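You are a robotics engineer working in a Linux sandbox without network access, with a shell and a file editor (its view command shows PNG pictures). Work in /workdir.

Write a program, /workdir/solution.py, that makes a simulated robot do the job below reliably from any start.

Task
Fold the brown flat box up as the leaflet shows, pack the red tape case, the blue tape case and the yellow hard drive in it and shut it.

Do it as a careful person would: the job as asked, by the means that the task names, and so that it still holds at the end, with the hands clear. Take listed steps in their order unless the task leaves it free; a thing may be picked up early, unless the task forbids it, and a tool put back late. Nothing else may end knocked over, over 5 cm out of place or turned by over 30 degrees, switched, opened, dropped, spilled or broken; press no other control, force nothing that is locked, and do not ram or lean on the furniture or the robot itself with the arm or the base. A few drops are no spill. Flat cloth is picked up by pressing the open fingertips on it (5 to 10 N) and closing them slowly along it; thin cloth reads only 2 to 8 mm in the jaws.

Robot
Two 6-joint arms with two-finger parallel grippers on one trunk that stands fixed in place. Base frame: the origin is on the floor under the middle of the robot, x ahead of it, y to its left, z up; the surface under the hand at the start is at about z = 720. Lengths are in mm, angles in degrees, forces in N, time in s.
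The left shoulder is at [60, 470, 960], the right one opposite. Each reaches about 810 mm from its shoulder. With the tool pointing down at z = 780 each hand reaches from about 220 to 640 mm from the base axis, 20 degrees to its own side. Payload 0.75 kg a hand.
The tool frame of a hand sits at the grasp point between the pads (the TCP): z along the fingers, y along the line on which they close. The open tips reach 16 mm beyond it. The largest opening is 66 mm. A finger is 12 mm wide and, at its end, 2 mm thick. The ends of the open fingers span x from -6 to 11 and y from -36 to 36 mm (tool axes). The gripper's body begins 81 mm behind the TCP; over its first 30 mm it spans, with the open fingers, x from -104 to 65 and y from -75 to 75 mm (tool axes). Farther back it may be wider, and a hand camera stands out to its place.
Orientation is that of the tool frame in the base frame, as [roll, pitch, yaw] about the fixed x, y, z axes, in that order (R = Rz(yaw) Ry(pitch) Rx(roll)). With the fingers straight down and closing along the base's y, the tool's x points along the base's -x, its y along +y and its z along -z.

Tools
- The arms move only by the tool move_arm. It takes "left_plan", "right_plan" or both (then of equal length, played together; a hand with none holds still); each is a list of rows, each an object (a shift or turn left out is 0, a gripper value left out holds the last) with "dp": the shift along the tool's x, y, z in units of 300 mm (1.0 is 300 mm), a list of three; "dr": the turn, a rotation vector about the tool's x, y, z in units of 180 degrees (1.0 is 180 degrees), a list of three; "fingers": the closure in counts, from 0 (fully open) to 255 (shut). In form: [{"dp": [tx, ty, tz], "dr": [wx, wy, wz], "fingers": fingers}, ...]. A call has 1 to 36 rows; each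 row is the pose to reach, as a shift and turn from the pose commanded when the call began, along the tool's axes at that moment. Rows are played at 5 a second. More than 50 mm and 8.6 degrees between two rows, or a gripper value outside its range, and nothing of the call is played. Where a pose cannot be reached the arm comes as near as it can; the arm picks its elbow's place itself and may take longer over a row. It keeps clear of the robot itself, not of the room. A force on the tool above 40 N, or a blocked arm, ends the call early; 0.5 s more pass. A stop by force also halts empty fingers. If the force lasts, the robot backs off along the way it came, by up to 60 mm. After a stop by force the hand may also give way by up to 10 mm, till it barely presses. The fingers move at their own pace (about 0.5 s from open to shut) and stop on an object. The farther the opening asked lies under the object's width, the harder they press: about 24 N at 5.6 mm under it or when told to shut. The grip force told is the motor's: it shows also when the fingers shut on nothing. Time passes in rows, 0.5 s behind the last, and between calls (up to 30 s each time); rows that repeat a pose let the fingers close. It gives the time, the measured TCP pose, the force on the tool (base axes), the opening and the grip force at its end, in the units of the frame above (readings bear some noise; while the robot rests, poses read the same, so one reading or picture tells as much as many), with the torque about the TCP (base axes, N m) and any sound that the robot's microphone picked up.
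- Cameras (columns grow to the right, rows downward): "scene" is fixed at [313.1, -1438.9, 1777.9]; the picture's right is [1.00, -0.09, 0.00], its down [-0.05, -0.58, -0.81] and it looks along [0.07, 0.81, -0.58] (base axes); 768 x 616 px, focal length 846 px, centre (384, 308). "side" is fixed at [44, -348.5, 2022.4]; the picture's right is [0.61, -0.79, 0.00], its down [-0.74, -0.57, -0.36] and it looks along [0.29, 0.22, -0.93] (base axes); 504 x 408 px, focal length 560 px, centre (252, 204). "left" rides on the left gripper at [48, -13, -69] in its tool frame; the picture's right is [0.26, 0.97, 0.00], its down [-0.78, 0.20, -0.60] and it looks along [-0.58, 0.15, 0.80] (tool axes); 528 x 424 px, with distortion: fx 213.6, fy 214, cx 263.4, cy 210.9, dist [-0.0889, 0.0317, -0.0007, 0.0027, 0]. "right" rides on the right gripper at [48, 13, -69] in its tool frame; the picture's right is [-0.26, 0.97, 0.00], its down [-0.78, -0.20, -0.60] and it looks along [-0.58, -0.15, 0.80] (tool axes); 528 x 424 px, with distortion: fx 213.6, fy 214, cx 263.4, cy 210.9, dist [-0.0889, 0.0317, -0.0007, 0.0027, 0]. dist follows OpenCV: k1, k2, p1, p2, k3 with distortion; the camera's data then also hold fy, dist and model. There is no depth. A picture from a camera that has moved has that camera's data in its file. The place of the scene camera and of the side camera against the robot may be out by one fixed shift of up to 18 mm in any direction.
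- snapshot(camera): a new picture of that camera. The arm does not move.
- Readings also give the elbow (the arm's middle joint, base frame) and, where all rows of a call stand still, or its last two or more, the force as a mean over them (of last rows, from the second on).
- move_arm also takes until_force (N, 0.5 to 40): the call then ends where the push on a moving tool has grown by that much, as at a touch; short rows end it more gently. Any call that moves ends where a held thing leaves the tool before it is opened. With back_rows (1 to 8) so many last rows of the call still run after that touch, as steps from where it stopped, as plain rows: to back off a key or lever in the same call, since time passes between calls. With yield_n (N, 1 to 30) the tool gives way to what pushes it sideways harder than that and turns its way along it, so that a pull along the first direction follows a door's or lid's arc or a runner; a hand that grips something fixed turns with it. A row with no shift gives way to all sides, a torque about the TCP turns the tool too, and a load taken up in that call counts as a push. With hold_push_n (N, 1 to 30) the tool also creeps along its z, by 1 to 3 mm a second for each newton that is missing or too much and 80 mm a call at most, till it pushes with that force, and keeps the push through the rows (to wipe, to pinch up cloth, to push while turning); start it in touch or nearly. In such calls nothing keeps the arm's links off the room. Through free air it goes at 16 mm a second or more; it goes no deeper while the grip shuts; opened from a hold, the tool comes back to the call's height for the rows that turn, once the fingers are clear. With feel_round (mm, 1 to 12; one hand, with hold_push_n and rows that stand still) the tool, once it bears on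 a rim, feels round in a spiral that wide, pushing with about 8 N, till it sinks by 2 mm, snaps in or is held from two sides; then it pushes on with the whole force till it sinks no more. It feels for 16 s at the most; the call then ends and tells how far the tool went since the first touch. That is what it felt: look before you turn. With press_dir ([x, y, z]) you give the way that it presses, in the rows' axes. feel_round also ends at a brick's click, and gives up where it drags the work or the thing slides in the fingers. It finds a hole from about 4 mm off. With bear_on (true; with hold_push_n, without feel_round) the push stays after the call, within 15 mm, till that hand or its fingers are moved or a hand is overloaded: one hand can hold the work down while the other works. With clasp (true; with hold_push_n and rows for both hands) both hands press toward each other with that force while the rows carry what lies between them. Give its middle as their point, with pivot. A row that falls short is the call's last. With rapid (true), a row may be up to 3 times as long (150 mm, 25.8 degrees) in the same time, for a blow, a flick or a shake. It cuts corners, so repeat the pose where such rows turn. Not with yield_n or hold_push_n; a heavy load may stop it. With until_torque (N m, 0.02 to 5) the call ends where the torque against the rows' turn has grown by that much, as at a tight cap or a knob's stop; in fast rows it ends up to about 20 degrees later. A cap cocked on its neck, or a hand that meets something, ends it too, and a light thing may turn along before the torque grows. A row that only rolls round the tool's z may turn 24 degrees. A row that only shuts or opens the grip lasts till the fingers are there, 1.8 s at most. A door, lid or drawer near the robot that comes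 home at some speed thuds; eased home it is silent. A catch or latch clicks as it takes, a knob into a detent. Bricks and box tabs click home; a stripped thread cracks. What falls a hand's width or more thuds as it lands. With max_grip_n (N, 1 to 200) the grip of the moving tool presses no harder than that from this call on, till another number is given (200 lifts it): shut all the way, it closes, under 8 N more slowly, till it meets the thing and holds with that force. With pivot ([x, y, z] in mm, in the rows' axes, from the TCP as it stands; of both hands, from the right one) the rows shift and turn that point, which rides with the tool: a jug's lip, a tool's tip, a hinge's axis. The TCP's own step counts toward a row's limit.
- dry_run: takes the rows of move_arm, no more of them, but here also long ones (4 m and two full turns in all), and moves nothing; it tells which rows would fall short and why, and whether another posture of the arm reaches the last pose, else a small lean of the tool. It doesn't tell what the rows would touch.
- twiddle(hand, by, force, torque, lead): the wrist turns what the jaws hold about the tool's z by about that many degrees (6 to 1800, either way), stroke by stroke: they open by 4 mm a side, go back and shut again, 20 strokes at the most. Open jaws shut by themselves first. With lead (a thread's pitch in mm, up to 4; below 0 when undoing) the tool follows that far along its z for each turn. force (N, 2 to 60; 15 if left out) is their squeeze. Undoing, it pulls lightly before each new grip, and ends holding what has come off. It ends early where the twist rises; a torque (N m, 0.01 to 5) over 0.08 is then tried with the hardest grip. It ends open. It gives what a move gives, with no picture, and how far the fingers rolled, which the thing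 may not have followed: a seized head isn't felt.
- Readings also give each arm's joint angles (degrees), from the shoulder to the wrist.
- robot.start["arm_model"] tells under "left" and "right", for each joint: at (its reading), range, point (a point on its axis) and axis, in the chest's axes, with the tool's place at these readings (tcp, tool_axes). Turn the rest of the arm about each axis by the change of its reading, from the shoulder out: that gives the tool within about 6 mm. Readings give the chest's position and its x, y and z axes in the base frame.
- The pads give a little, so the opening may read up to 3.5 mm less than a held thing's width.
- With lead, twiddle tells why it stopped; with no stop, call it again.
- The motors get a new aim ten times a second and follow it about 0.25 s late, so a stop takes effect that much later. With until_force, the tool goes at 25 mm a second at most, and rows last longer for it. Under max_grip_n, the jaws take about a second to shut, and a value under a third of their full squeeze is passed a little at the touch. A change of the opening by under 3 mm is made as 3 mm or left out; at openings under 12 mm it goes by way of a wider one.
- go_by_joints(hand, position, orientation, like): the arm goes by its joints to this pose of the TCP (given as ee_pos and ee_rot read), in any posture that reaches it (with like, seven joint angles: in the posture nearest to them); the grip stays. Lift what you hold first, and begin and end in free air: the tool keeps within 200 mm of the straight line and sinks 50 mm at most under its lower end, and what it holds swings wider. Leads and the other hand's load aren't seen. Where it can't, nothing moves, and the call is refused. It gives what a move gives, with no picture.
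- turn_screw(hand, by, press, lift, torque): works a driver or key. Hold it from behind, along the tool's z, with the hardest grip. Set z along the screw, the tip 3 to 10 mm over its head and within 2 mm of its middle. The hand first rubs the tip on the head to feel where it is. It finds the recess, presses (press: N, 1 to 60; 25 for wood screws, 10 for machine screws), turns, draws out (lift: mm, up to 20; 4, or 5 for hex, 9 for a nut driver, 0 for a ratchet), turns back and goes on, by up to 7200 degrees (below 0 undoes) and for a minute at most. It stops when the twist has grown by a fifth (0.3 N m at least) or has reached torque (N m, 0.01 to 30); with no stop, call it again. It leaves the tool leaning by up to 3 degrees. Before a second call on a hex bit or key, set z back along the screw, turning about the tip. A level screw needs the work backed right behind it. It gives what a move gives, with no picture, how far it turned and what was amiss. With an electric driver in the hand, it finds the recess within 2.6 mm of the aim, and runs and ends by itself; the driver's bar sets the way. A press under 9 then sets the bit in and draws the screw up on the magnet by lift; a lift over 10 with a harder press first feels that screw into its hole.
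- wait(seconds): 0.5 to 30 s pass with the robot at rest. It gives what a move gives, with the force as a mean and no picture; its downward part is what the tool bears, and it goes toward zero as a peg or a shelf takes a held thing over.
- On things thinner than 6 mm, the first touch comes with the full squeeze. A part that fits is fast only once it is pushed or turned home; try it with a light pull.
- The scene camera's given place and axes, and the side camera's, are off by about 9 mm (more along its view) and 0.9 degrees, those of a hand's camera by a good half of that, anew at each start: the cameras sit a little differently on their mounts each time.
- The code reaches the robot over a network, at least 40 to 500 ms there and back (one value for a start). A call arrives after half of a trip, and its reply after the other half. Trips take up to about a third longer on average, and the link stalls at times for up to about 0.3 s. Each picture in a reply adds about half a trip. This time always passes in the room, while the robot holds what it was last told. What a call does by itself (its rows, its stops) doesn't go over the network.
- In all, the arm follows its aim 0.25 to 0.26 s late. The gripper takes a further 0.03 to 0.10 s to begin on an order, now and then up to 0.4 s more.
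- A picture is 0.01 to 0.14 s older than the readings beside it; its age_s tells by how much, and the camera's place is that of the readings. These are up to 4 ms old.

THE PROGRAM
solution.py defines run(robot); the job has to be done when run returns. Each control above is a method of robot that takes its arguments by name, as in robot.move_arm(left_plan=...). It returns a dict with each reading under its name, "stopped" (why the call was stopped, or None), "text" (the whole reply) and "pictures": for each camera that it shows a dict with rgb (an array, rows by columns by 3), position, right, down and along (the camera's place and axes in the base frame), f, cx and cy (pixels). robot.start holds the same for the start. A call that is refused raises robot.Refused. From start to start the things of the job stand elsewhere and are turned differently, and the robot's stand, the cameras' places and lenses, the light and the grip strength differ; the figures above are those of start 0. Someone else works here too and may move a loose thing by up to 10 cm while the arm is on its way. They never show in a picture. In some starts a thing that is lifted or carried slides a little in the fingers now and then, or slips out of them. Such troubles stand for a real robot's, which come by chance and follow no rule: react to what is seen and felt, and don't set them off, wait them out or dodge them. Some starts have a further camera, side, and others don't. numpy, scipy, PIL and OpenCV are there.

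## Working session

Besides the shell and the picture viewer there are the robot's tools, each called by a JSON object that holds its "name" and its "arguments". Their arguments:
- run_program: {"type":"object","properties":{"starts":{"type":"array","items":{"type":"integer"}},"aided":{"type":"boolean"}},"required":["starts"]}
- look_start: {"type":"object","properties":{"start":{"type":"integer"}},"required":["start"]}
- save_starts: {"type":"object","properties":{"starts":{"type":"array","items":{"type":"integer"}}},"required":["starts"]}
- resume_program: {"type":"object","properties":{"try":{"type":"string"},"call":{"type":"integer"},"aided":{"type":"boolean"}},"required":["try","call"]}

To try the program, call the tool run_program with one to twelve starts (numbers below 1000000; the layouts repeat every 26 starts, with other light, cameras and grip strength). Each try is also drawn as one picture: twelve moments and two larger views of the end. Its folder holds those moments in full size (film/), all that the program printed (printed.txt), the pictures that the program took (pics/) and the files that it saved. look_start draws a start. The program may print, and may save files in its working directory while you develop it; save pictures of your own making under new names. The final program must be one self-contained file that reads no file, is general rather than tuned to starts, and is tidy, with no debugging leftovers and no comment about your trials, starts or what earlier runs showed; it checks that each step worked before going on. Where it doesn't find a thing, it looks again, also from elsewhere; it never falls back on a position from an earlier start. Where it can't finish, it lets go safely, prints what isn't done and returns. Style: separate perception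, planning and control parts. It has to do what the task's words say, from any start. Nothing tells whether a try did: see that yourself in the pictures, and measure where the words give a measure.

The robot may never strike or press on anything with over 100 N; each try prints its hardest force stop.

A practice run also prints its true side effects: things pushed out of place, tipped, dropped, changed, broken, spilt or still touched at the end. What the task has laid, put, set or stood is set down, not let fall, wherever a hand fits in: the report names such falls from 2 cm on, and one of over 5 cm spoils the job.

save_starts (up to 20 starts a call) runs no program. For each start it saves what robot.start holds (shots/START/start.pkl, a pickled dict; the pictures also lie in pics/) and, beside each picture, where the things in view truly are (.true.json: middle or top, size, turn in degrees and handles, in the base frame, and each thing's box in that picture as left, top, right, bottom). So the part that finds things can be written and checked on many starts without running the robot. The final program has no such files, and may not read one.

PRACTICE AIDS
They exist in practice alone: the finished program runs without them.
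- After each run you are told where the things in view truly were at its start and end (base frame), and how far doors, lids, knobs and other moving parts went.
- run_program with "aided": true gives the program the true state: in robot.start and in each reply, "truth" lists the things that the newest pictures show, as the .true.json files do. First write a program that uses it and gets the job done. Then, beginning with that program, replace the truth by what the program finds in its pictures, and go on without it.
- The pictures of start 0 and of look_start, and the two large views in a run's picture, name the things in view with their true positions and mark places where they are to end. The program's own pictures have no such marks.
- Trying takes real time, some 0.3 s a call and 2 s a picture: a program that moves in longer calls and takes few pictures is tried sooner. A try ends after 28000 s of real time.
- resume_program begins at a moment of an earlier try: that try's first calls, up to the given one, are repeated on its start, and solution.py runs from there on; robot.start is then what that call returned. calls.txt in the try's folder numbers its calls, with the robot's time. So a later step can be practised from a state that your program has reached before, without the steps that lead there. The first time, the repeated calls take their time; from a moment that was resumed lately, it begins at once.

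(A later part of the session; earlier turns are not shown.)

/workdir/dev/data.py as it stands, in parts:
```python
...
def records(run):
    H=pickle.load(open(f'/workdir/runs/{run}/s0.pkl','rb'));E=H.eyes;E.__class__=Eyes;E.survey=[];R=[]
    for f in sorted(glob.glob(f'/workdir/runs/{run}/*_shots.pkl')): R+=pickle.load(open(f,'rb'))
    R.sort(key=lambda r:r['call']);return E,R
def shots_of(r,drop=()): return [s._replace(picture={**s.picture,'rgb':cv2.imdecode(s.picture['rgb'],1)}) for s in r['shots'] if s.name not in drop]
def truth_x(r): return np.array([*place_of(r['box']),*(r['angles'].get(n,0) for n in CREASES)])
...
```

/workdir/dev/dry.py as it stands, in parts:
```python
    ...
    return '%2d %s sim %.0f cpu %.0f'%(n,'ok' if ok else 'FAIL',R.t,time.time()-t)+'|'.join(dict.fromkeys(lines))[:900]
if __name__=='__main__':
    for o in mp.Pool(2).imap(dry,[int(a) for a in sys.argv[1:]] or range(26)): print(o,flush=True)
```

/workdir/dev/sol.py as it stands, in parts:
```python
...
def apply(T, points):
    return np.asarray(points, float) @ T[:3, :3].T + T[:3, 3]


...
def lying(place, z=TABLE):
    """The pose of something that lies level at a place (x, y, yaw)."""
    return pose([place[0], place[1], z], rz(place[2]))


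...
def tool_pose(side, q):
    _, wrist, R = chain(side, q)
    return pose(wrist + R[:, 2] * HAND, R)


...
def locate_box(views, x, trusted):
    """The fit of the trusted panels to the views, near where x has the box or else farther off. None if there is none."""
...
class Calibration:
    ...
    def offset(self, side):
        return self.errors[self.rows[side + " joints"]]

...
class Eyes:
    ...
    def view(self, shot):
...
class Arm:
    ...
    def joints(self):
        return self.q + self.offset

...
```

```bash
cd /workdir; cat src/70_hands.py src/55_choice.py
```

```text
class Hands:
    """The moves that all steps share: going to the work, landing, holding the box down and sliding it."""

    def __init__(self, rig, eyes, scene):
        self.rig, self.eyes, self.scene = rig, eyes, scene
        self.arms = rig.arms
        self.hold = None        # the plan of the hand that holds the box down

    def on_box(self, keys):
        return [key.moved(self.scene.box) for key in keys]

    def travel(self, side, q, item=None):
        arm = self.arms[side]
        if np.abs(q - arm.aim - arm.offset).max() > 1.5:
            for stop in route(side, arm.joints, q, arm.gap, self.scene, self.arms[OTHER[side]].shape, item):
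                self.rig.jump(side, stop)

    def park(self, side):
        self.travel(side, joints_for(side, PARK[side]))

    def clear_of(self, choice):
        """Parks the other hand if it is idle and in the way of a plan."""
        other = OTHER[choice.plan.side]
        if not (self.hold and self.hold.side == other) and choice.shape.distance_to_arm(self.arms[other].shape) < 55:
            self.park(other)

    def go_to(self, choice, item=None):
        """Takes a hand to where its plan hovers."""
        self.clear_of(choice)
        self.travel(choice.plan.side, choice.joints[0], item)

    def land(self, side, key, press=0.0, within=1.5):
        """Comes down on a key from where the hand hovers."""
        if abs(key.gap - self.arms[side].wanted_gap) > 6:
            self.rig.grip(side, key.gap, rows=2)
        self.rig.follow(side, [key.above(HOVER), key.above(8)], step=20, max_grip_n=200)
        self.rig.settle(side, within)
        self.rig.follow(side, [key.above(4), key] + [key.pressing(press)] * (press > 0), step=4)

    def rise(self, side, gap=None, height=HOVER):
        key = self.arms[side].key.above(0)
        free = key._replace(gap=key.gap if gap is None else gap)
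        self.rig.follow(side, [key, key.above(3), free.above(6), free.above(12), free.above(height)], step=20, max_grip_n=200)

    def let_go(self):
        if self.hold:
            side, self.hold = self.hold.side, None
            self.rise(side, height=HOVER + 15)

    def recover(self):
        """After a mishap: frees the hands and looks again."""
        self.come_free()
        self.inspect()

    def retire(self):
        """Frees the hands and takes them away from the work."""
        for move in (self.come_free, lambda: self.park("left"), lambda: self.park("right")):
            try:
                move()
            except Mishap as mishap:
                print(f"clearing the hands: {mishap}")

    def come_free(self):
        """Opens the hands that are low, and lifts them."""
        self.hold = None
        for side, arm in self.arms.items():
            height = TABLE + 90 - apply(arm.pose, TIP)[2]
            if height > 0:
                arm.give_up()
                self.rise(side, min(arm.gap + 14, OPEN) if arm.gap > 2 else 0.0, max(height, 15))

    def spares_hold(self, choice):
        return not self.hold or (choice.plan.side != self.hold.side and choice.shape.distance_to_arm(self.arms[self.hold.side].shape) > 25)

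    def look_round(self, target, creases, read):
        """Looks at a point of the box's frame, from one place after another, until the views can be read."""
        views, been = [], []
        for _ in range(4):
            shunned = np.vstack([*been, self.arms[self.hold.side].shape.hand if self.hold else np.zeros((0, 3))])
            plans = self.with_travel(view_plans(self.scene, target, creases, shunned))
            choice = next(filter(self.spares_hold, Options(plans, self.scene).ranked(self.scene)), None)
            if choice:
                self.go_to(choice)
                if self.arms[choice.plan.side].gap < OPEN - 12:
                    self.rig.grip(choice.plan.side, OPEN, rows=1)
                been.append(apply(self.scene.box, choice.plan.style))
            views += self.eyes.views_of(apply(self.scene.box, target))
            if read(views):
                return True
            if not choice or len(been) > 1:
                self.let_go()
        return False

    def inspect(self, *touched):
        """Measures the box's place and its creases, above all those that were just worked on."""
        if not self.look_round(middle_of(self.scene, touched), touched, lambda views: self.eyes.study_box(views, touched)):
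            print("the pictures leave doubt about the box")

    def find_item(self, name):
        """Measures where an item lies; if it is not where it was, looks all over the table."""
        scene = self.scene
        last = [apply(inv(scene.box), scene.items[name][:3, 3])] if name in scene.items else []
        for target in last + [[0, y, 0] for y in (-300, -100, 150)]:
            if self.look_round(np.array(target), (), lambda views: self.eyes.place_item(name, views)):
                return
        raise Stuck(f"the {name} is not to be seen")

    def with_travel(self, plans):
        """The same plans, dearer by the way that each hand has to go."""
        def way(plan):
            distance, angle = apart(self.arms[plan.side].pose, self.scene.box @ plan.keys[0].pose)
            return min(distance / 150 + angle / 30, 3.0)
        return [plan._replace(cost=plan.cost + way(plan)) for plan in plans]

    def pick(self, step, needed=0.0):
        """Picks the plans of a step, keeping the present hold if it will do. None if there are none."""
        step = step._replace(work=self.with_travel(step.plans(self.scene)))
        keeping = any(plan is self.hold for plan in step.hold)
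        return (keeping and Chooser(step._replace(hold=[self.hold]), self.scene).pick(self.scene, 3)
                or Chooser(step, self.scene).pick(self.scene, needed))

    def prepare(self, step, *later):
        """Makes room for a step, and if it can for later ones too; sets the holding hand and brings the working
        one over its work. Gives that hand's plan."""
        moves, looks = 0, 0
        while moves < 5 and looks < 5:
            pick = self.pick(step, SCANT)
            if not pick or pick.room < (2 if moves == 0 else 0 if moves < 3 else SCANT):
                if later and self.make_room([step, *later]) or self.make_room([step]) or not pick and self.make_room([step], SCANT):
                    moves += 1
                    continue
            if not pick:
                raise OutOfReach("no hand can get at the work")
            planned, looks = self.scene.pose_of(step.item), looks + 1
            if not (pick.hold and pick.hold.plan is self.hold):
                self.let_go()
                if pick.hold and not self.take_hold(pick.hold, planned, looks > 2):
                    continue
            if self.arrive(pick.work, planned, step.item, looks > 2):
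                return pick.work.plan
            self.let_go()
        raise Mishap("things do not stay where they are seen")

    def arrive(self, choice, planned, item=None, trusting=False):
        """Takes a hand over its work and looks. Tells whether the box, or the item, is still where it was.

        If the box cannot be made out from there, it is looked at from elsewhere, unless that has just been done.
        """
        self.go_to(choice, item)
        views = self.eyes.views_of(apply(self.arms[choice.plan.side].pose, TIP + [0, 0, HOVER]))
        if item and not self.eyes.place_item(item, views) and not trusting:
            self.find_item(item)
            return False
        if not item and not self.eyes.check_box(views) and not trusting:
            self.inspect()
            return False
        distance, angle = apart(planned, self.scene.pose_of(item))
        return distance < 14 and angle < (8 if item else 4)

    def take_hold(self, choice, planned, trusting):
        if not self.arrive(choice, planned, trusting=trusting):
            return False
        self.land(choice.plan.side, self.on_box(choice.plan.keys)[-1], press=HOLD, within=4)
        self.hold = choice.plan
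        return True

    def make_room(self, steps, least=0.0):
        """Slides the box to the nearest place that leaves these steps enough room. Tells whether there is one."""
        grips = list(wall_grip_plans(self.scene))
        found = better_place(self.scene, steps, self.with_travel(grips or FLOOR_HANDLES), bool(grips), least)
        if found:
            way, choice = found
            self.let_go()
            if self.arrive(choice, self.scene.box):
                self.slide_box(choice.plan.side, choice.plan.keys[1], way, press=0 if grips else HOLD)
        return bool(found)

    def slide_box(self, side, key, way, press):
        self.land(side, key.moved(self.scene.box), press=press, within=3)
        if not press:
            self.rig.grip(side, 0)
        self.rig.follow(side, [key.pressing(press).moved(lying(place)) for place in way], step=16, turn=4, fingers=False)
        self.scene.move_box(lying(way[-1]))
        self.rig.grip(side, key.gap, rows=2)
        self.rise(side)
        self.inspect()


FLOOR_HANDLES = [plan for plan in hold_plans([(0, 0), (60, 0)]) if plan.cost < 3.5]


class Worker:
    """What the parts of the job share."""

    def __init__(self, hands):
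        self.hands, self.rig, self.eyes, self.scene = hands, hands.rig, hands.eyes, hands.scene
        self.angles = hands.scene.angles

    def until(self, done, attempt, what, tries):
        """Repeats an attempt until the pictures show that it is done."""
        for _ in range(tries):
            if done():
                return
            try:
                attempt()
            except Mishap as mishap:
                print(f"{what}: {mishap}")
                self.hands.recover()
        if not done():
            raise Stuck(f"could not {what}")


class Surveyor(Worker):
    """The first look round: it calibrates arms and cameras on the flat blank, and finds the other things."""

    def survey(self):
        self.mapped = False
        self.until(lambda: self.mapped, self.attempt, "make out the flat box", 3)
        for name in ITEM_SIZES:
            if name not in self.scene.items:
                self.hands.find_item(name)

    def attempt(self):
        hands, eyes = self.hands, self.eyes
        found = eyes.find_blank()
        for side in SIDES:
            hands.park(side)
        if not found:
            return eyes.begin_survey()
        eyes.calibrate_by(*eyes.fixed)
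        eyes.find_leaflet()
        for side in SIDES:
            for choice in survey_choices(self.scene, side, 7):
                hands.travel(side, choice.joints[0])
                eyes.calibrate_by(side)
            hands.park(side)
        eyes.calibrate_by(*eyes.fixed)
        if not eyes.blank_stayed() or not eyes.calibrated():
            return eyes.begin_survey()
        eyes.map_table()
        self.mapped = True
# ======================================================================================================
# Planning: choosing among motions, finding a place for the box, routes through the air
# ======================================================================================================

COMFORT = 15.0      # more room than this is no better
AMPLE = 12.0        # and for more than this the box is not moved any farther
SCANT = -4.0        # as a last resort the margins are cut by so much
PARK = {side: pose([300, -400 * MIRROR[side], 1000], DOWN) for side in SIDES}


def joint_ways(side, poses):
    """The joint angles along each of some rows of tool poses. The wrist keeps its posture along a row."""
    ways = solve_joints(side, poses)
    ways = np.where(np.abs(ways[:, :1, 3:4]) > 100, flipped(ways), ways)
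    return ways[:, :1] + np.cumsum(wrap(np.diff(ways, axis=1, prepend=ways[:, :1])), 1)


def joint_room(ways):
    """For each way, the margin to the joints' ends, to a stretched elbow and to a straight wrist."""
    ends = np.minimum(ways - JOINT_RANGE[:, 0], JOINT_RANGE[:, 1] - ways).min((1, 2))
    swing = np.abs(np.diff(ways[..., 3], axis=1)).max(1, initial=0)
    rooms = np.min([2 * (ends - 4.5), ways[..., 2].min(1) - 30, np.abs(ways[..., 4]).min(1) - 11, 95 - swing], 0)
    return np.nan_to_num(rooms, nan=-50.0)


def air_room(shape, scene, item=None):
    """The margin of an arm to the robot's stand and to the things beside the box, but for an item that it takes."""
    points, fingers = np.vstack(shape), len(shape.fingers)
    radii = LINK_RADIUS * (np.arange(len(points)) >= fingers + len(shape.palm))
    rooms = [(block.distance(points) - radii)[fingers if item and name == "clutter" else 0:].min() - 6
             for name, block in scene.obstacles().items() if name != item]
    return min([(STAND.distance(points) - radii).min() - 15, *rooms])


class Choice(NamedTuple):
    """A plan with the box in a certain place."""
    plan: Plan
    room: float         # the least margin to any limit
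    joints: np.ndarray
    shape: ArmShape

    @property
    def score(self):
        return min(self.room, COMFORT) - self.plan.cost


class Options:
    """Plans to choose from. What does not depend on the box's place is worked out once."""

    def __init__(self, plans, scene):
        self.plans, self.panels = list(plans), replace(scene, box=np.eye(4)).panel_blocks
        longest = max(len(plan.keys) for plan in self.plans)
        self.poses = np.array([[key.pose for key in (plan.keys + plan.keys[-1:] * longest)[:longest]] for plan in self.plans])
        self.sides, self.costs = (np.array(column) for column in zip(*((plan.side, plan.cost) for plan in self.plans)))
        self.skin = functools.cache(self.skin)

    def skin(self, index):
        """The fingers and the palm along a plan, in the box's frame, and their margin to the table and the panels."""
        plan = self.plans[index]
        fingers, palm = hand_skin(plan.side, self.poses[index, :len(plan.keys)], [key.gap for key in plan.keys])
        gaps = [block.distance(np.vstack([fingers, palm])).min() for block in self.panels(plan.avoid)]
        return fingers, palm, min(4 * (palm[:, 2].min() - 3.5), 3 * (min(gaps, default=99) - 6))

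    def ranked(self, scene, needed=0.0, item=None):
        """The choices that leave at least the needed room, the best first."""
        ways = np.zeros((*self.poses.shape[:2], 6))
        for side in set(self.sides):
            ways[self.sides == side] = joint_ways(side, scene.box @ self.poses[self.sides == side])
        rooms = joint_room(ways)
        queue = sorted((self.costs[index] - min(rooms[index], COMFORT), index, None) for index in np.flatnonzero(rooms >= needed))
        while queue:
            _, index, choice = heapq.heappop(queue)
            if choice:
                yield choice
            elif self.skin(index)[2] >= needed:
                (fingers, palm, room), plan = self.skin(index), self.plans[index]
                way = ways[index, :len(plan.keys)]
                shape = ArmShape(apply(scene.box, fingers), apply(scene.box, palm), link_points(plan.side, way))
                choice = Choice(plan, min(room, rooms[index], air_room(shape, scene, item)), way, shape)
                if choice.room >= needed:
                    heapq.heappush(queue, (-choice.score, index, choice))


class Step(NamedTuple):
    """The plans for the working hand and, if one is needed, for the hand that holds the box meanwhile.

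    For taking an item, 'work' is a function that makes the plans from the scene.
    """
    work: object
    hold: list = ()
    item: str = None

    def plans(self, scene):
        return self.work(scene) if callable(self.work) else self.work


class Pick(NamedTuple):
    work: Choice
    hold: Choice        # None in a step for one hand
    room: float


class Chooser:
    """Picks the plans for a step, wherever the box may be put."""

    def __init__(self, step, scene):
        self.step, self.works, self.hand_gaps = step, Options(step.plans(scene), scene), {}
        self.holds = {side: Options(plans, scene) for side in SIDES if (plans := [plan for plan in step.hold if plan.side == side])}

    def pick(self, scene, needed=0.0):
        """The best work and hold that leave at least the needed room; None if there are none."""
        works = Options(self.step.plans(scene), scene) if callable(self.step.work) else self.works
        holds, best, best_score = {side: options.ranked(scene, needed) for side, options in self.holds.items()}, None, -np.inf
        for work in itertools.islice(works.ranked(scene, needed, self.step.item), 10):
            other = OTHER[work.plan.side]
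            if not holds:
                return Pick(work, None, work.room)
            if work.score <= best_score:
                break
            holds[other], these = itertools.tee(holds.get(other, ()))
            for hold in these:
                if hold.score - work.plan.cost <= best_score:
                    break
                cost, room = work.plan.cost + hold.plan.cost, min(work.room, hold.room, COMFORT, self.hand_gap(work, hold) - 22)
                if room >= max(needed, best_score + cost):
                    room = min(room, work.shape.links_distance(hold.shape) - 18)
                if room >= needed and room - cost > best_score:
                    best, best_score = Pick(work, hold, room), room - cost
        return best

    def hand_gap(self, work, hold):
        pair = id(work.plan), id(hold.plan)
        if pair not in self.hand_gaps:
            self.hand_gaps[pair] = least_distance(work.shape.hand, hold.shape.hand)
        return self.hand_gaps[pair]


def box_room(scene, places):
    """The margins of the box, were it at these places, to the table's edge and to the things round it."""
    poses = panel_poses(scene.angles)
    rim = np.vstack([apply(poses[name], np.column_stack([points, np.zeros(len(points))]))
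                     for name, panel in PANELS.items()
                     for points in [np.linspace(panel.outline, np.roll(panel.outline, -1, 0), 5)[1:].reshape(-1, 2)]])
    points = np.array([apply(lying(place), np.vstack([[0, 200, 0], rim])) for place in places])
    supported = np.minimum(points[:, 0, 0] - TABLE_EDGE, places[:, 0] - TABLE_EDGE - 85)
    return np.min([supported] + [block.distance(points).min(1) for block in (STAND, *scene.obstacles().values())], 0)


def ways_for_box(scene, turning):
    """The ways along which the box can be slid, each a list of places, with its cost; the cheapest comes first."""
    here, pitch = place_of(scene.box), np.array([15.0, 15.0, 8.0])
    cells = grid(range(-16, 15), range(-12, 24), range(-9, 10) if turning else [0])
    places = here + cells * pitch
    wanted = (places[:, 0] < 530) & (places[:, 0] > 270) & (np.abs(wrap(places[:, 2] - 180)) < 48)
    room = box_room(scene, np.vstack([here, places[wanted]]))
    free = set(map(tuple, cells[wanted][room[1:] > min(room[0] - 2, 11)]))
    steps = [(step, np.linalg.norm(step * pitch * [1, 1, 2]) / 30) for step in grid(*[(-1, 0, 1)] * 3)]
    queue = [(0.0, [(0.0, 0.0, 0.0)])]
    free.discard(queue[0][1][0])
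    while queue:
        cost, way = heapq.heappop(queue)
        if cost:
            yield [here + np.multiply(cell, pitch) for cell in way[1:]], cost
        for step, length in steps:
            if (cell := tuple(way[-1] + step)) in free:
                free.remove(cell)
                heapq.heappush(queue, (cost + length, way + [cell]))


def route(side, start, goal, gap, scene, other, item=None):
    """Joint angles to pass on the way from start to goal, keeping clear of all things; the last is the goal."""
    panels = scene.panel_blocks(PANELS)

    def room_at(way):
        shape = ArmShape.at(side, way, gap)
        return min(air_room(shape, scene, item), shape.distance_to_arm(other) - 15, shape.hand[:, 2].min() - TABLE - 12,
                   min(block.distance(shape.hand).min() for block in panels) - 8)

    def room_along(way):
        legs = [np.linspace(a, b, int(np.abs((b - a) / [3, 3, 3, 8, 8, 12]).max()) + 3)[1:-1]
                for a, b in zip([start] + way, way)]
        return room_at([*np.vstack(legs), *way[:-1]])

    def lifted(q, height):
        over = joints_for(side, raised(tool_pose(side, q), height), q)
        return q - [0, height / 8, 0, 0, 0, 0] if over is None or joint_room(over[None, None]) < -5 else over

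    ways = [[goal]]
    for height in (60, 140):
        ways += [[lifted(start, height), goal], [lifted(goal, height), goal],
                 [lifted(start, height), lifted(goal, height), goal]]
    ways.append([lifted(start, 100), joints_for(side, PARK[side]), lifted(goal, 100), goal])
    enough, rated = min(room_at([start, goal]), 10.0) - 3, []
    for way in ways:
        rated.append((room_along(way), way))
        if rated[-1][0] >= enough:
            return way
    room, way = max(rated, key=lambda pair: pair[0])
    if room < min(enough, -5):
        raise Mishap(f"no free way for the {side} hand")
    return way


def better_place(scene, steps, handles, turning, least=0.0):
    """The way to a place with more room for these steps, and the choice of a hand that can slide the box there."""
    choosers, held = [Chooser(step, scene) for step in steps], [choice.plan for choice in Options(handles, scene).ranked(scene)]

    def room_at(place, needed):
        there, room = replace(scene, box=lying(place)), AMPLE
        for chooser in choosers:
            if not (pick := chooser.pick(there, needed)):
                return None
            room = min(room, pick.room)
        return room

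    def handle_for(way):
        moves = [inv(scene.box) @ lying(place) for place in way[::-3][::-1]]
        def carried(plan):
            keys = plan.keys + [plan.keys[-1].moved(move) for move in moves] + [plan.keys[0].moved(moves[-1])]
            return plan._replace(keys=keys, avoid=())
        return next(Options(map(carried, held[:40]), scene).ranked(scene), None)

    here = room_at(place_of(scene.box), least)
    best, (best_score, farthest) = None, (-np.inf, np.inf) if here is None else (here + 2, 4.0)
    for way, cost in ways_for_box(scene, turning) if held else ():
        if AMPLE - cost <= best_score or cost > farthest:
            break
        room = room_at(way[-1], max(best_score + cost, least + 0.5))
        if room is not None and (handle := handle_for(way)):
            best, best_score, farthest = (way, handle), room - cost, min(farthest, cost + 2.5)
    return best


def nearer_place(scene, name):
    """The shift that brings an item nearest to a shoulder, on the same support and clear of the other items."""
    block, clutter = item_block(name, scene.items[name]), scene.bystanders["clutter"]
    core, reach = block._replace(half=block.half * [0.5, 0.5, 0]).corners * [1, 1, 0], np.linalg.norm
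    others = [other for key, other in scene.obstacles().items() if key not in (name, "clutter")] + scene.panel_blocks(PANELS)

    def free(shift):
        return (((clutter.distance(core + shift) > 0) == (scene.items[name][2, 3] < TABLE + 6)).all()
                and all(other.distance(block.corners + shift).min() > 14 for other in others))

    shifts = [length * np.array([*heading(way), 0]) for way in range(0, 360, 15) for length in (25, 45, 65)]
    return min(filter(free, shifts), default=None, key=lambda shift: min(reach(block.pose[:3, 3] + shift - SHOULDER[side]) for side in SIDES))


def middle_of(scene, names):
    """The middle of some panels, in the box's frame."""
    return apply(inv(scene.box), np.mean([block.pose[:3, 3] for block in scene.panel_blocks(names or ["floor"])], 0))


def view_plans(scene, target, creases, shunned):
    """Looks at a point of the box. The cheap ones show how some creases are bent, and keep away from some points."""
    poses = panel_poses(scene.angles)
    for plan in look_plans(target):
        sight, cost = np.linspace(plan.style, target, 12)[:-2], plan.cost
        for name in creases:
            across = np.cross(plan.style - target, poses[name][:3, :3] @ [*PANELS[name].axis, 0])
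            cost += 8 * max(0.9 - abs(unit(across) @ poses[name][:3, 2]), 0) / len(creases)
        if len(shunned):
            cost += max(60 - cdist(sight, apply(inv(scene.box), shunned)).min(), 0) / 5
        yield plan._replace(cost=cost)


def survey_choices(scene, side, count):
    """Looks at the flat blank in postures that differ as much as they can, so that each joint's offset shows."""
    for ys, distances, tilts in (((-30, 90), (280, 220), (0, 20, 38)), ((-100, -30), (330, 280, 220), (20, 38, 52))):
        plans = [plan for y in ys for plan in look_plans([0, y, 0], distances, tilts) if plan.side == side]
        choices = [choice for choice in Options(plans, scene).ranked(scene, 18) if abs(choice.joints[0, 3]) < 85]
        if len(choices) > 3 * count:
            break
    postures = np.array([choice.joints[0] * [2, 2, 2, 1.5, 1.5, 1] for choice in choices]).reshape(-1, 6)
    taken = [0][:len(choices)]
    while len(taken) < min(count, len(choices)):
        taken.append(cdist(postures, postures[taken]).min(1).argmax())
    return sorted((choices[index] for index in taken), key=lambda choice: choice.joints[0, 5])
```

```bash
cd /workdir; sed -n 95,212p src/45_eyes.py; grep -n "^def \|^class " src/42_shapes.py src/40_views.py
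```

```text
        """Notes the tint that a camera gives the table, which is the least warm of the large things on it."""
        view = self.view(shot)
        pixels = view.project(grid(range(230, 700, 10), range(-500, 350, 10), [TABLE]))
        pixels = pixels[view.sample(view.known * view.lit, pixels) > 0.95].astype(int)
        if len(pixels) > 200:
            tints = view.tint[pixels[:, 1], pixels[:, 0]] + np.median(self.greys[shot.name] or [np.zeros(2)], 0)
            self.greys[shot.name].append(np.median(tints[np.argsort(tints.sum(1))][len(tints) // 20:len(tints) * 2 // 5], 0))

    def find_blank(self):
        """Searches the whole table for the flat blank and for the leaflet. Tells whether the blank is there."""
        views, shape, x = [self.view(shot) for shot in self.survey], BoxShape(), BoxShape.numbers(Scene())
        x[:3] = 450, -100, 180
        self.scene.box = lying(search(shape.probes(x, views, 14), x[:3], (220, 400, 180), (15, 15, 7.5), play=2)[0])
        self.find_leaflet()
        seen = [self.calibrate(shot) for shot in self.survey]
        self.find_leaflet()
        return any(seen)

    def find_leaflet(self):
        self.scene.bystanders.pop("leaflet", None)
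        if leaflet := find_leaflet([self.view(shot) for shot in self.survey], place_of(self.scene.box)):
            self.scene.bystanders["leaflet"] = leaflet

    def sight_blank(self, shot):
        """The pose of a picture's camera in the blank's frame, and the fit that gave it."""
        view, shape = self.view(shot), BoxShape()
        x, _ = find_box(shape, [view], BoxShape.numbers(self.scene), (54, 54, 8) if shot.name in SIDES else (135, 135, 8))
        view.slack = np.repeat([30, 5] if shot.name in SIDES else [20, 1], 3)
        found = fit(shape, [view], x, np.full(len(x), 1e-3), (16, 10, 6, 3, 2))
        return inv(lying(x[:3])) @ found.cameras[0], found

    def calibrate(self, shot):
        """Improves the calibration by a picture of the flat blank. Tells whether the picture showed it."""
        seen, found = self.sight_blank(shot)
        if found.found < max(50, 0.55 * found.sought):
            return False
        self.calibration.add(shot.name, shot.joints, seen, found.information[-6:, -6:])
        self.scene.box = self.calibration.solve(self.scene.box)
        for side, arm in self.rig.arms.items():
            arm.offset = self.calibration.offset(side)
        self.learn_grey(shot)
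        return True

    def calibrate_by(self, *cameras):
        for name in cameras:
            self.survey.append(self.shot(name))
            self.calibrate(self.survey[-1])

    def calibrated(self):
        return all(self.calibration.count(side) >= 4 for side in SIDES)

    def blank_stayed(self):
        """Whether the blank lies in the same place in all pictures from each fixed camera."""
        for name in self.fixed:
            views, x = [self.view(shot) for shot in self.survey if shot.name == name], BoxShape.numbers(self.scene)
            places = [x[:3] for x, score in (find_box(BoxShape(), [view], x, (110, 110, 24)) for view in views) if score > 25]
            if places and np.ptp(places, axis=0).max() > 7:
                return False
        return True

    def map_table(self):
        """Places the leaflet, the items and the other things from all the pictures of the look round."""
        self.survey = [shot for shot in self.survey if self.calibration.count(shot.name)]
        self.find_leaflet()
        views = [self.view(shot) for shot in self.survey]
        self.scene.bystanders["clutter"] = find_clutter(views, self.scene.panel_blocks(PANELS))
        for name in ITEM_SIZES:
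            self.place_item(name, views)

    # ---- the box

    def check_box(self, views):
        """Measures the box's place. Tells whether the views show it folded as it was."""
        found = locate_box(views, BoxShape.numbers(self.scene), NAMES)
        if found:
            self.scene.move_box(lying(found.x[:3]))
        self.found = found
        return bool(found)

    def study_box(self, views, touched):
        """Measures the box's place and its creases. Tells whether the views leave no doubt about those touched."""
        scene, x = self.scene, BoxShape.numbers(self.scene)
        scene.worked |= {name for name in CREASES for other in touched if other in (name, PANELS[name].parent) or name == PANELS[other].parent}
        found = locate_box(views, x, [name for name in NAMES if name not in carried_by(*touched)]) or locate_box(views, x, NAMES)
        self.found = found
        if not found:
            return False
        shares = (0, 0.5, 1) if len(touched) > 1 else (0,)
        guesses = [np.concatenate([found.x[:3], x[3:] + (self.last_angles - x[3:]) * share]) for share in shares]
        loose = (scene.worked - scene.fast).union(touched)
        x, lead = read_creases(seen_by(views, found), guesses, touched, loose)
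        found = fit(BoxShape(), views, x, np.array([3, 3, 1] + [6 if name in loose else 0.1 for name in CREASES]), (4, 2, 2))
        scene.move_box(lying(found.x[:3]))
        scene.angles.update(zip(CREASES, found.x[3:]))
        self.last_angles = found.x[3:]
        self.found, self.lead = found, lead
        return lead > 3

    # ---- the items

    def place_item(self, name, views):
        """Finds an item near where it was, or else anywhere on the table. Tells whether the views show it."""
        scene, shape = self.scene, ItemShape(name, BoxShape.poses(BoxShape.numbers(self.scene)))
        areas = [(place_of(scene.items[name])[:2], (40, 40))] if name in scene.items else []
        for middle, spans in areas + [((470, -40), (280, 500))]:
            fits = []
            for yaw in (0, 90):
                place, _ = search(shape.probes(views, 7), [*middle, yaw], (*spans, 30), (10, 10, 30))
                place, _ = search(shape.probes(views, 3), place, (12, 12, 24), (3, 3, 4))
                fits.append(fit(shape, views, np.array([*place, TABLE + 7, 0, 0]), np.array([10, 10, 8, 8, 3, 3]), (9, 5, 3, 2)))
            found = max(fits, key=lambda found: 2 * found.found - found.sought)
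            colour = max(view.sample(view.colours[shape.colour], view.project(apply(shape.poses(found.x)[0], shape.top))).mean() for view in views)
            if found.found > max(25, 0.55 * found.sought) and colour > 0.15:
                scene.items[name] = shape.poses(found.x)[0]
                within = (np.abs(apply(inv(scene.box), scene.items[name][:3, 3])[:2]) < [100, 75]).all()
                scene.packed[:] = [other for other in scene.packed if other != name] + [name] * bool(within)
                return True
        return False
src/42_shapes.py:9:def _chart():
src/42_shapes.py:18:def panel_at(points):
src/42_shapes.py:23:def along_outline(outline, pitch):
src/42_shapes.py:29:def _panel_rims():
src/42_shapes.py:47:def on_panels(poses, panels, points):
src/42_shapes.py:51:def behind_card(poses, eye, points, farthest=0.999):
src/42_shapes.py:59:class BoxShape:
src/42_shapes.py:124:def find_box(shape, views, x, spans):
src/42_shapes.py:132:def seen_by(views, found):
src/42_shapes.py:140:def locate_box(views, x, trusted):
src/42_shapes.py:154:def scan_crease(views, x, name, span, doubt):
src/42_shapes.py:168:def read_creases(views, guesses, touched, loose):
src/42_shapes.py:183:def plate_probes(view, outline, lay, margin, face, beside):
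src/42_shapes.py:191:def rectangle(length, width):
src/42_shapes.py:195:class ItemShape:
src/42_shapes.py:235:def find_leaflet(views, near):
src/42_shapes.py:248:def find_clutter(views, panels):
src/40_views.py:5:def ramp(x, low, high):
src/40_views.py:9:class View:
src/40_views.py:71:class Probe(NamedTuple):
src/40_views.py:78:def search(probes, middle, spans, steps, play=0):
src/40_views.py:95:class Edges(NamedTuple):
src/40_views.py:115:class Fit(NamedTuple):
src/40_views.py:124:def match(shape, view, x, reach):
src/40_views.py:140:def fit(shape, views, x, spread, reaches):
```

```bash
cd /workdir; sed -n 183,233p src/42_shapes.py; sed -n 115,165p src/40_views.py; cat dev/show.sh
```

```text
def plate_probes(view, outline, lay, margin, face, beside):
    """Probes for a flat face: points within its outline and points beside it, laid in place by a pose."""
    points, ways = (np.pad(part, ((0, 0), (0, 1))) for part in along_outline(outline, outline.max() / 5))
    out = np.cross(ways, UP) * margin
    return [Probe(view, apply(lay, np.vstack([points - out, points[::2] * 0.5])), face * view.known),
            Probe(view, apply(lay, points + out), beside * view.known)]


def rectangle(length, width):
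    return np.array([[1, -1], [1, 1], [-1, 1], [-1, -1]]) * [length / 2, width / 2]


class ItemShape:
    """An item in pictures. Its numbers are its place, the height of its underside, and two tilts."""

    def __init__(self, name, panels):
        self.colour, self.size, self.panels = name.split()[0], np.array(ITEM_SIZES[name]), panels
        self.top = grid(np.linspace(-0.45, 0.45, 9), np.linspace(-0.45, 0.45, 7), [1]) * self.size

    @staticmethod
    def poses(x):
        return (lying(x[:3], x[3]) @ pose(R=ry(x[4]) @ rx(x[5])))[None]

    def look(self, view):
        return np.maximum(view.colours[self.colour], view.white)

    def edges(self, poses, view):
        """Its outline against what lies behind: the foot of the sides that face the camera, the top of the others."""
        points, ways = (np.pad(part, ((0, 0), (0, 1))) for part in along_outline(rectangle(*self.size[:2]), 4))
        eye = view.camera[:3, 3]
        averted = ((apply(inv(poses[0]), eye) - points) * np.cross(ways, UP)).sum(1) < 0
        points = points + UP * self.size[2] * averted[:, None]
        there = apply(poses[0], points)
        chosen = (view.sample(view.known, view.project(there)) > 0.9) & ~behind_card(self.panels, eye, there)
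        return Edges(np.zeros(chosen.sum(), int), np.stack([points, points + 3 * ways, points], 1)[chosen])

    def strength(self, view, pixels, normals, rims, offsets):
        return view.slopes(self.look(view), pixels, normals, offsets)[0] / 0.45

    def probes(self, views, margin):
        probes = []
        for view in views:
            colour = view.colours[self.colour]
            face = colour + 0.3 * view.white - 0.6 * view.lit * (1 - self.look(view))
            probes += plate_probes(view, rectangle(*self.size[:2]), pose(UP * 22), margin, face, -colour)
        return probes


LEAFLET = (420.0, 297.0)
LEAFLET_LAY = pose(R=rx(60)) @ pose([0, LEAFLET[1] / 2, 0])     # it leans back from its lower edge, toward +y

class Fit(NamedTuple):
    x: np.ndarray
    cameras: list               # the corrected pose of each view's camera
    information: np.ndarray     # of the pictures, on x and then on each camera's six numbers
    spread: np.ndarray          # how well x is known
    found: int                  # edge points that agree with the pictures
    sought: int


def match(shape, view, x, reach):
    """The visible edges of a shape, and for each the edge of the picture that lies within a reach (mm) of it."""
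    poses = shape.poses(x)
    edges = shape.edges(poses, view)
    pixels, normals, lengths, rims = edges.drawn(view, poses)
    scale = view.focal / np.maximum(apply(inv(view.camera), edges.at(poses)[:, 0])[:, 2], 30)
    reaches = np.clip(reach * scale, 2.0, 30.0)
    offsets = np.arange(-np.ceil(reaches.max(initial=2)), np.ceil(reaches.max(initial=2)) + 0.1, 0.5)
    strength = shape.strength(view, pixels, normals, rims, offsets)
    rows, best = np.arange(len(pixels)), (strength * ramp(np.abs(offsets) / reaches[:, None], 1.6, 0.4)).argmax(1)
    before, peak, after = (strength[rows, np.clip(best + k, 0, len(offsets) - 1)] for k in (-1, 0, 1))
    offset = offsets[best] + np.clip((before - after) / np.minimum(before - 2 * peak + after, -1e-6), -2, 2) / 4
    noise = np.hypot(np.hypot(0.3, 0.35 * scale), (reaches - 2) / 4)
    return edges, pixels + offset[:, None] * normals, normals, ramp(peak, 0.25, 1) * np.minimum(lengths / 3, 1), noise


def fit(shape, views, x, spread, reaches):
    """Moves the numbers x of a shape, and each camera a little, until the shape's edges lie on those in the views."""
    count, views = len(x), [copy.copy(view) for view in views]
    given, prior = [view.camera for view in views], np.concatenate([spread] + [view.slack for view in views]) ** -2.0
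    change = np.zeros(len(prior))
    for reach in reaches:
        matches = [match(shape, view, x + change[:count], reach) for view in views]
        for _ in range(3):
            here, *nudged = (shape.poses(x + change[:count] + step) for step in np.vstack([np.zeros(count), np.eye(count) * 0.01]))
            H, pull, found = np.zeros((len(prior), len(prior))), prior * change, 0
            for index, (view, (edges, aims, normals, weights, noise)) in enumerate(zip(views, matches)):
                points, J = edges.at(here)[:, 0], np.zeros((len(aims), len(prior)))
                local = apply(inv(view.camera), points)
                error = ((view.pixels(local) - aims) * normals).sum(1) / noise
                slope = np.column_stack([normals, -(normals * local[:, :2]).sum(1) / local[:, 2]]) * (view.focal / local[:, 2] / noise)[:, None]
                for column, poses in enumerate(nudged):
                    J[:, column] = ((edges.at(poses)[:, 0] - points) @ view.camera[:3, :3] * slope).sum(1) / 0.01
                J[:, count + 6 * index:][:, :6] = -np.hstack([slope, np.radians(np.cross(local, slope))])
                share = weights / (1 + (error / 1.5) ** 2) / 8      # neighbouring points err together
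                H, pull = H + J.T @ (J * share[:, None]), pull + J.T @ (share * error)
                found += int(((np.abs(error) < 2.5) & (weights > 0.2)).sum())
            change -= np.linalg.solve(H + np.diag(prior), pull)
            for view, camera, shift in zip(views, given, change[count:].reshape(-1, 6)):
                view.camera = camera @ shift_of(shift)
    return Fit(x + change[:count], [view.camera for view in views], H, np.diag(np.linalg.inv(H + np.diag(prior)))[:count] ** 0.5,
               found, sum(len(aims) for _, aims, *_ in matches))
#!/bin/bash
# show.sh run n [from-pattern] [width]
echo "#### $1 $2"; grep -v '^ *$' /workdir/runs/$1_start$2/printed.txt | grep -v '^survey' | sed 's/; the commanded pose is now the measured one//; s/ look / /; s/ box \[/ [/; s/(the readings are from after the stop)//; s/a move ended early: //; s/the force on the tool passed its limit at/FORCE/' | sed -n "/${3:-.}/,\$p" | cut -c1-${4:-150} | uniq
```

```bash
cd /workdir; for r in 057_start5 058_start0 058_start9 058_start22 059_start7 059_start3; do echo $r; grep -a "item " runs/$r/printed.txt | sed 's/ *$//; s/ item//; s/  */ /g' | tr '\n' '|' | cut -c1-900; echo; done
```

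```text
057_start5
617 red [-108. -197. 12. 12.]|641 red [48. 3. 3. 89.]|645 blu [-105. -274. 12. 10.]|665 blu [-47. 2. 3. -90.]|685 red [61. 3. 3. 88.]|689 blu [-59. 2. 3. 89.]|694 yel [ -77. -358. 12. 11.]|711 yel [ -86. -331. 12. 10.]|732 yel [ 2. 2. 3. -89.]|

058_start0
795 red [ -26. -259. 12. -28.]|819 red [ 48. 5. 3. -90.]|840 blu [-145. -301. 12. -36.]|861 blu [-49. 3. 3. -90.]|878 red [ 62. 5. 3. -90.]|882 blu [-61. 3. 3. 89.]|887 yel [-186. -371. 12. -36.]|910 yel [ -1. 0. 3. -90.]|

058_start9
667 red [ -12. -321. 12. -57.]|688 red [ 43. 16. 3. -90.]|692 blu [ -82. -367. 12. -57.]|711 blu [-51. 14. 3. -89.]|731 blu [-68. 14. 3. 88.]|735 red [ 55. 17. 3. -89.]|740 yel [-131. -417. 12. -55.]|761 yel [-12. 12. 3. 90.]|

058_start22
623 red [-102. -386. 12. 11.]|644 red [45. 10. 3. 90.]|648 blu [-117. -302. 12. 11.]|667 blu [-50. 11. 3. -89.]|685 red [ 51. 10. 3. -89.]|689 blu [-69. 13. 3. 88.]|694 yel [-114. -220. 12. 13.]|712 yel [-13. 10. 3. 90.]|

059_start7
638 red [-103 -249 14 65]|656 red [ 48 6 1 -90]|660 blu [ -27 -285 12 65]|679 blu [-56 7 5 -89] ERR[-10. 2. 2. -1.]|684 blu [-52 4 2 -90] ERR[-6. -1. -1. -2.]|704 blu [-51 3 1 90]|723 red [64 5 1 89]|727 blu [-63 4 2 89]|732 yel [ 71 -317 12 67]|750 yel [-1 5 3 90]|

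059_start3
705 red [ -97 -393 13 54]|725 red [ 52 4 2 -90]|729 blu [-165 -343 13 54] ERR[ 7. -3. 1. 1.]|749 blu [-54 3 8 89] ERR[-4. 0. 5. -2.]|754 blu [-54 1 2 90] ERR[-4. -2. -1. -1.]|757 blu [-54 1 2 90] ERR[-4. -2. -1. -1.]|779 blu [-50 2 2 90]|795 red [ 65 3 2 -90]|799 blu [-59 3 1 89]|804 yel [-233 -292 9 54]|825 yel [ 4 4 6 90]|
```

```bash
cd /workdir; sed -n 1,93p src/45_eyes.py; sed -n 124,152p src/42_shapes.py; cat dev/data.py
```

```text
# ======================================================================================================
# Perception: calibration, and keeping the scene up to date
# ======================================================================================================

def camera_pose(picture):
    u, _, vt = np.linalg.svd(np.array([picture["right"], picture["down"], picture["along"]], float).T)
    return pose(picture["position"], u @ vt)


class Calibration:
    """The joints' offsets and the cameras' mounts, fitted to pictures of the flat blank together with its place."""

    def __init__(self, start):
        self.mounts = {name: (inv(read_pose(start, name)) if name in SIDES else np.eye(4)) @ camera_pose(picture)
                       for name, picture in start["pictures"].items()}
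        self.rows = {key: row for row, key in enumerate([*self.mounts, *(side + " joints" for side in SIDES)])}
        self.spread = np.array([np.repeat([3.5, 0.35] if name in SIDES else [12, 0.7], 3) for name in self.mounts] + [[1.5] * 6] * 2)
        self.errors, self.sightings = np.zeros(self.spread.shape), []

    def offset(self, side):
        return self.errors[self.rows[side + " joints"]]

    def count(self, camera):
        return sum(name == camera for name, *_ in self.sightings)

    def camera(self, name, joints):
        mount = self.mounts[name] @ shift_of(self.errors[self.rows[name]])
        return tool_pose(name, joints[name] + self.offset(name)) @ mount if name in SIDES else mount

    def add(self, name, joints, seen, information):
        """Takes in a camera's pose in the blank's frame, as fitted to one picture."""
        covariance = np.linalg.inv(information + 1e-6 * np.eye(6)) + np.diag(np.repeat([0.5, 0.1] if name in SIDES else [0.3, 0.02], 3) ** 2)
        self.sightings.append((name, joints, seen, np.linalg.cholesky(np.linalg.inv(covariance)).T))

    def solve(self, box):
        """Gives the pose of the blank, from a guess."""
        def misfits(x):
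            self.errors = x[3:].reshape(-1, 6)
            return np.concatenate([(self.errors / self.spread).ravel()] + [
                weight @ numbers_of(inv(lying(x[:3]) @ seen) @ self.camera(name, joints)) for name, joints, seen, weight in self.sightings])

        x = least_squares(misfits, np.concatenate([place_of(box), self.errors.ravel()]), loss="soft_l1", f_scale=2.0).x
        self.errors = x[3:].reshape(-1, 6)
        return lying(x[:3])


class Shot(NamedTuple):
    """A picture, with the read joint angles and openings of both arms."""
    name: str
    picture: dict
    joints: dict
    gaps: dict


class Eyes:
    """Takes pictures and writes what they show into the scene."""

    def __init__(self, rig, scene, start):
        self.rig, self.scene, self.calibration = rig, scene, Calibration(start)
        self.survey = [self.shot(name, picture) for name, picture in start["pictures"].items()]
        self.fixed = [name for name in start["pictures"] if name not in SIDES]
        self.greys = {name: [] for name in start["pictures"]}
        self.last_angles = np.zeros(len(CREASES))
        for shot in self.survey:
            self.learn_grey(shot)

    def shot(self, name, picture=None):
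        picture, arms = picture or self.rig.picture(name), self.rig.arms
        return Shot(name, picture, {side: arms[side].q for side in SIDES}, {side: arms[side].gap for side in SIDES})

    def view(self, shot):
        grey = np.median(self.greys[shot.name] or [np.zeros(2)], 0)
        view = View(shot.name, shot.picture, self.calibration.camera(shot.name, shot.joints), grey)
        solids = [block.corners for block in (STAND, self.scene.bystanders.get("leaflet", STAND))]
        for side in SIDES:
            solids += arm_solids(side, shot.joints[side] + self.calibration.offset(side), shot.gaps[side])[:2 if side == shot.name else None]
        view.hide(solids, 9 if shot.name in SIDES else 4)
        return view

    def views_of(self, point):
        """New views from the fixed cameras, and from the hands' cameras that face a point."""
        joints = {side: arm.q for side, arm in self.rig.arms.items()}
        def faces(side):
            local = apply(inv(self.calibration.camera(side, joints)), point)
            return np.linalg.norm(local) < min(1.9 * local[2], 480) and local[1] < 0.5 * local[2]
        return [self.view(self.shot(name)) for name in [*filter(faces, SIDES), *filter(self.calibration.count, self.fixed)]]

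    # ---- the first look round

    def begin_survey(self):
        """Forgets the pictures so far, and starts again from new ones."""
        self.survey, self.calibration.sightings = [self.shot(name) for name in self.calibration.mounts], []

def find_box(shape, views, x, spans):
    """The numbers of the box after a search for its place, within some spans of where x has it, and their score."""
    place, _ = search(shape.probes(x, views, 9), x[:3], spans, (9, 9, 4))
    x = np.concatenate([place, x[3:]])
    place, total = search(shape.probes(x, views, 3.5), place, (9, 9, 5), (3, 3, 1.25))
    return np.concatenate([place, x[3:]]), total


def seen_by(views, found):
    """The views with their cameras where a fit has put them."""
    views = [copy.copy(view) for view in views]
    for view, camera in zip(views, found.cameras):
        view.camera = camera
    return views


def locate_box(views, x, trusted):
    """The fit of the trusted panels to the views, near where x has the box or else farther off. None if there is none."""
    shape, spread = BoxShape(trusted), np.array([20, 20, 5] + [2] * len(CREASES))
    for spans in (None, (27, 27, 8), (135, 135, 40)):
        start = find_box(shape, views, x, spans)[0] if spans else x
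        found = fit(shape, views, start, spread, (8, 4, 2))
        if found.found > max(40, 0.44 * found.sought) and (spans or np.abs(found.x - x)[:3].max() < 4):
            return found
    return None


SCAN_STEPS = {"back": 1.4, "lid": 1.6, "front": 2.5}    # long panels need finer steps than 4 degrees

from pv import *
import glob,multiprocessing as mp,os
def records(run):
    H=pickle.load(open(f'/workdir/runs/{run}/s0.pkl','rb'));E=H.eyes;E.__class__=Eyes;E.survey=[];R=[]
    for f in sorted(glob.glob(f'/workdir/runs/{run}/*_shots.pkl')): R+=pickle.load(open(f,'rb'))
    R.sort(key=lambda r:r['call']);return E,R
def shots_of(r,drop=()): return [s._replace(picture={**s.picture,'rgb':cv2.imdecode(s.picture['rgb'],1)}) for s in r['shots'] if s.name not in drop]
def truth_x(r): return np.array([*place_of(r['box']),*(r['angles'].get(n,0) for n in CREASES)])
def draw(shot,view,x,col=(0,255,255),im=None,z=1,shape=None):
    if im is None: im=cv2.resize(rgb_of(shot,view),None,fx=z,fy=z)
    shape=shape or BoxShape();P=shape.poses(x);dots(im,shape.edges(P,view).drawn(view,P)[0],col,z);return im
RUNS=['057_start5']+['058_start%d'%n for n in (0,1,9,13,14,22)]+['059_start%d'%n for n in (1,5,6,7)]
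COL={'left':(255,60,60),'right':(255,0,255),'scene':(60,120,255),'side':(0,200,0),'sum':(255,255,255)}
def curve(A,curves,mark,title,size=(220,130),span=None):
    im=np.zeros((size[1],size[0],3),'u1');X=lambda a:(np.asarray(a)-A[0])/(A[-1]-A[0])*(size[0]-8)+4
    cs={k:c-np.median(c) for k,c in curves.items()};hi=max(c.max() for c in cs.values())+1e-6;lo=max(min(c.min() for c in cs.values()),-hi*.6)
    cv2.line(im,(int(X(mark)),0),(int(X(mark)),size[1]),(120,120,0))
    for k,c in cs.items(): cv2.polylines(im,[np.c_[X(A),np.clip(size[1]-4-(c-lo)/(hi-lo)*(size[1]-22),0,size[1]-1)].astype('i4')],False,COL[k],1,cv2.LINE_AA)
    cv2.putText(im,'%s %.0f'%(title,hi),(3,12),0,.4,(255,255,0));im[:,-1]=60;im[-1]=60;return im
```

```bash
cd /workdir/dev; export OMP_NUM_THREADS=1 OPENBLAS_NUM_THREADS=1; cat > t14.py <<'E'
from data import *
def one(run):
    E,R=records(run);out=[]
    for r in R:
        if r['kind']!='check': continue
        shots=shots_of(r);E.scene=r['scene'];views=[E.view(s) for s in shots];x=truth_x(r)
        f=locate_box(views,x,NAMES)
        if not f: continue
        B=r['box'];o=''
        for s,v,c in zip(shots,views,f.cameras):
            if s.name in SIDES:
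                T=tool_pose(s.name,s.joints[s.name]+E.calibration.offset(s.name));p=apply(T,TIP)
                if p[2]>TABLE+125: continue
                p[2]=TABLE+10;d=apply(c@inv(v.camera),p)-p
                o+=' %s%s'%(s.name[0],(d@B[:3,:3]).round().astype(int))
        e=(lying(f.x[:3])[:3,3]-B[:3,3])@B[:3,:3]
        out.append('%d:%s%s'%(r['call'],e[:2].round().astype(int),o))
    return run,out
if __name__=='__main__':
    for run,out in mp.Pool(2).map(one,['058_start9','058_start22','059_start7','059_start3']): print(run,re.sub(r' +',' ',' | '.join(out[-26:])).replace('[ ','['))
E
python3 t14.py
```

```text
058_start9 435:[7 0] r[0 0 0] | 451:[6 -2] r[1 0 0] | 469:[6 -2] r[1 0 1] | 484:[6 -2] r[0 1 0] | 500:[5 -3] r[1 1 0] | 517:[6 -2] r[0 -1 -1] | 533:[6 -2] r[1 1 -1] | 549:[6 -2] r[1 1 -1] | 562:[6 0] r[-1 0 0] | 579:[5 -2] l[0 1 0] | 586:[5 -2] r[0 1 0] | 603:[5 -2] r[0 1 -1] | 621:[5 -2] l[0 0 0] | 627:[6 -2] r[0 2 -1] | 645:[5 -2] l[0 1 0] | 651:[5 -1] r[1 0 -1] | 676:[5 -3] l[0 1 0] | 701:[5 -3] l[-1 1 0] | 716:[5 -2] r[0 0 -1] | 750:[5 -2] l[0 0 -1] | 765:[5 -2] l[0 0 0] | 773:[6 -2] l[1 0 0] r[0 1 0] | 804:[6 -3] | 819:[6 -3] l[0 0 -1] | 834:[5 -3] | 849:[5 -3]
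058_start22 395:[4 0] l[0 0 0] | 409:[5 1] l[1 0 0] | 433:[5 0] r[-1 0 0] | 449:[4 -2] r[1 0 0] | 466:[4 -2] r[1 0 1] | 482:[4 -2] r[0 0 1] | 498:[4 -2] r[0 0 1] | 514:[4 -2] r[0 1 0] | 530:[4 -1] r[0 1 0] | 545:[4 -1] l[-1 1 1] | 552:[4 -1] r[0 0 0] | 566:[4 -1] r[0 0 0] | 580:[4 -1] l[0 1 1] | 586:[4 -1] r[0 1 0] | 600:[4 0] l[-1 1 0] | 606:[4 0] r[0 0 -1] | 632:[4 -3] l[-1 0 0] | 658:[5 -3] l[0 -1 0] | 672:[4 -1] r[-1 -1 -1] | 702:[4 -3] l[-1 -1 0] | 717:[4 -1] l[0 0 0] | 726:[4 -2] l[0 -1 0] r[-1 1 1] | 758:[5 -1] | 774:[5 -1] l[0 1 0] | 790:[5 -1] l[0 0 0] | 806:[6 -1] l[0 0 0]
059_start7 343:[3 4] r[0 0 0] | 360:[3 4] r[0 0 0] | 379:[3 5] r[0 1 -1] | 396:[0 5] r[0 1 -1] | 403:[1 5] l[-1 1 1] | 417:[1 5] l[1 1 1] | 447:[2 5] r[-3 1 0] | 463:[2 5] r[0 0 0] | 484:[2 4] r[1 1 1] | 501:[2 4] r[-1 0 1] | 520:[2 5] r[1 1 1] | 536:[2 5] r[0 1 0] | 552:[2 5] r[0 0 1] | 570:[2 4] l[1 1 1] | 577:[2 5] r[0 0 0] | 593:[1 6] l[1 -1 0] | 599:[2 5] r[-1 0 -1] | 616:[2 5] l[-1 1 0] | 622:[2 5] r[0 0 -1] | 646:[2 5] l[0 -2 1] | 669:[1 4] l[2 1 2] | 694:[2 4] r[1 0 -1] | 708:[2 4] r[1 0 -2] | 740:[1 4] l[0 0 -1] | 754:[2 5] l[0 0 1] | 761:[2 5] r[0 -1 0]
059_start3 410:[3 -2] l[0 0 0] | 424:[3 -2] l[1 0 0] | 446:[2 -3] l[1 1 -1] | 466:[3 -2] r[-1 0 -2] | 482:[3 -1] r[1 -1 -1] | 489:[3 -2] l[0 1 1] | 512:[2 -2] r[1 0 0] | 535:[3 -2] r[1 0 1] | 551:[3 -3] r[0 0 1] | 570:[3 -3] r[0 0 1] | 588:[3 -3] r[1 1 0] | 606:[3 -3] r[0 1 0] | 619:[2 -1] r[1 -1 0] | 636:[3 -2] l[0 0 0] | 643:[3 -2] r[0 -1 0] | 658:[3 -3] l[0 0 1] | 665:[3 -1] l[0 -1 -1] r[0 -1 0] | 683:[3 -2] l[0 0 1] | 689:[3 -2] r[-1 0 -1] | 713:[3 -2] l[0 0 0] | 738:[3 -2] l[-1 0 0] | 768:[2 0] r[0 -2 -1] | 783:[2 -1] r[0 -1 0] | 814:[2 -1] l[0 0 -1] | 830:[2 -2] l[0 0 0] | 838:[3 -2] l[-1 0 0] r[0 1 0]
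```

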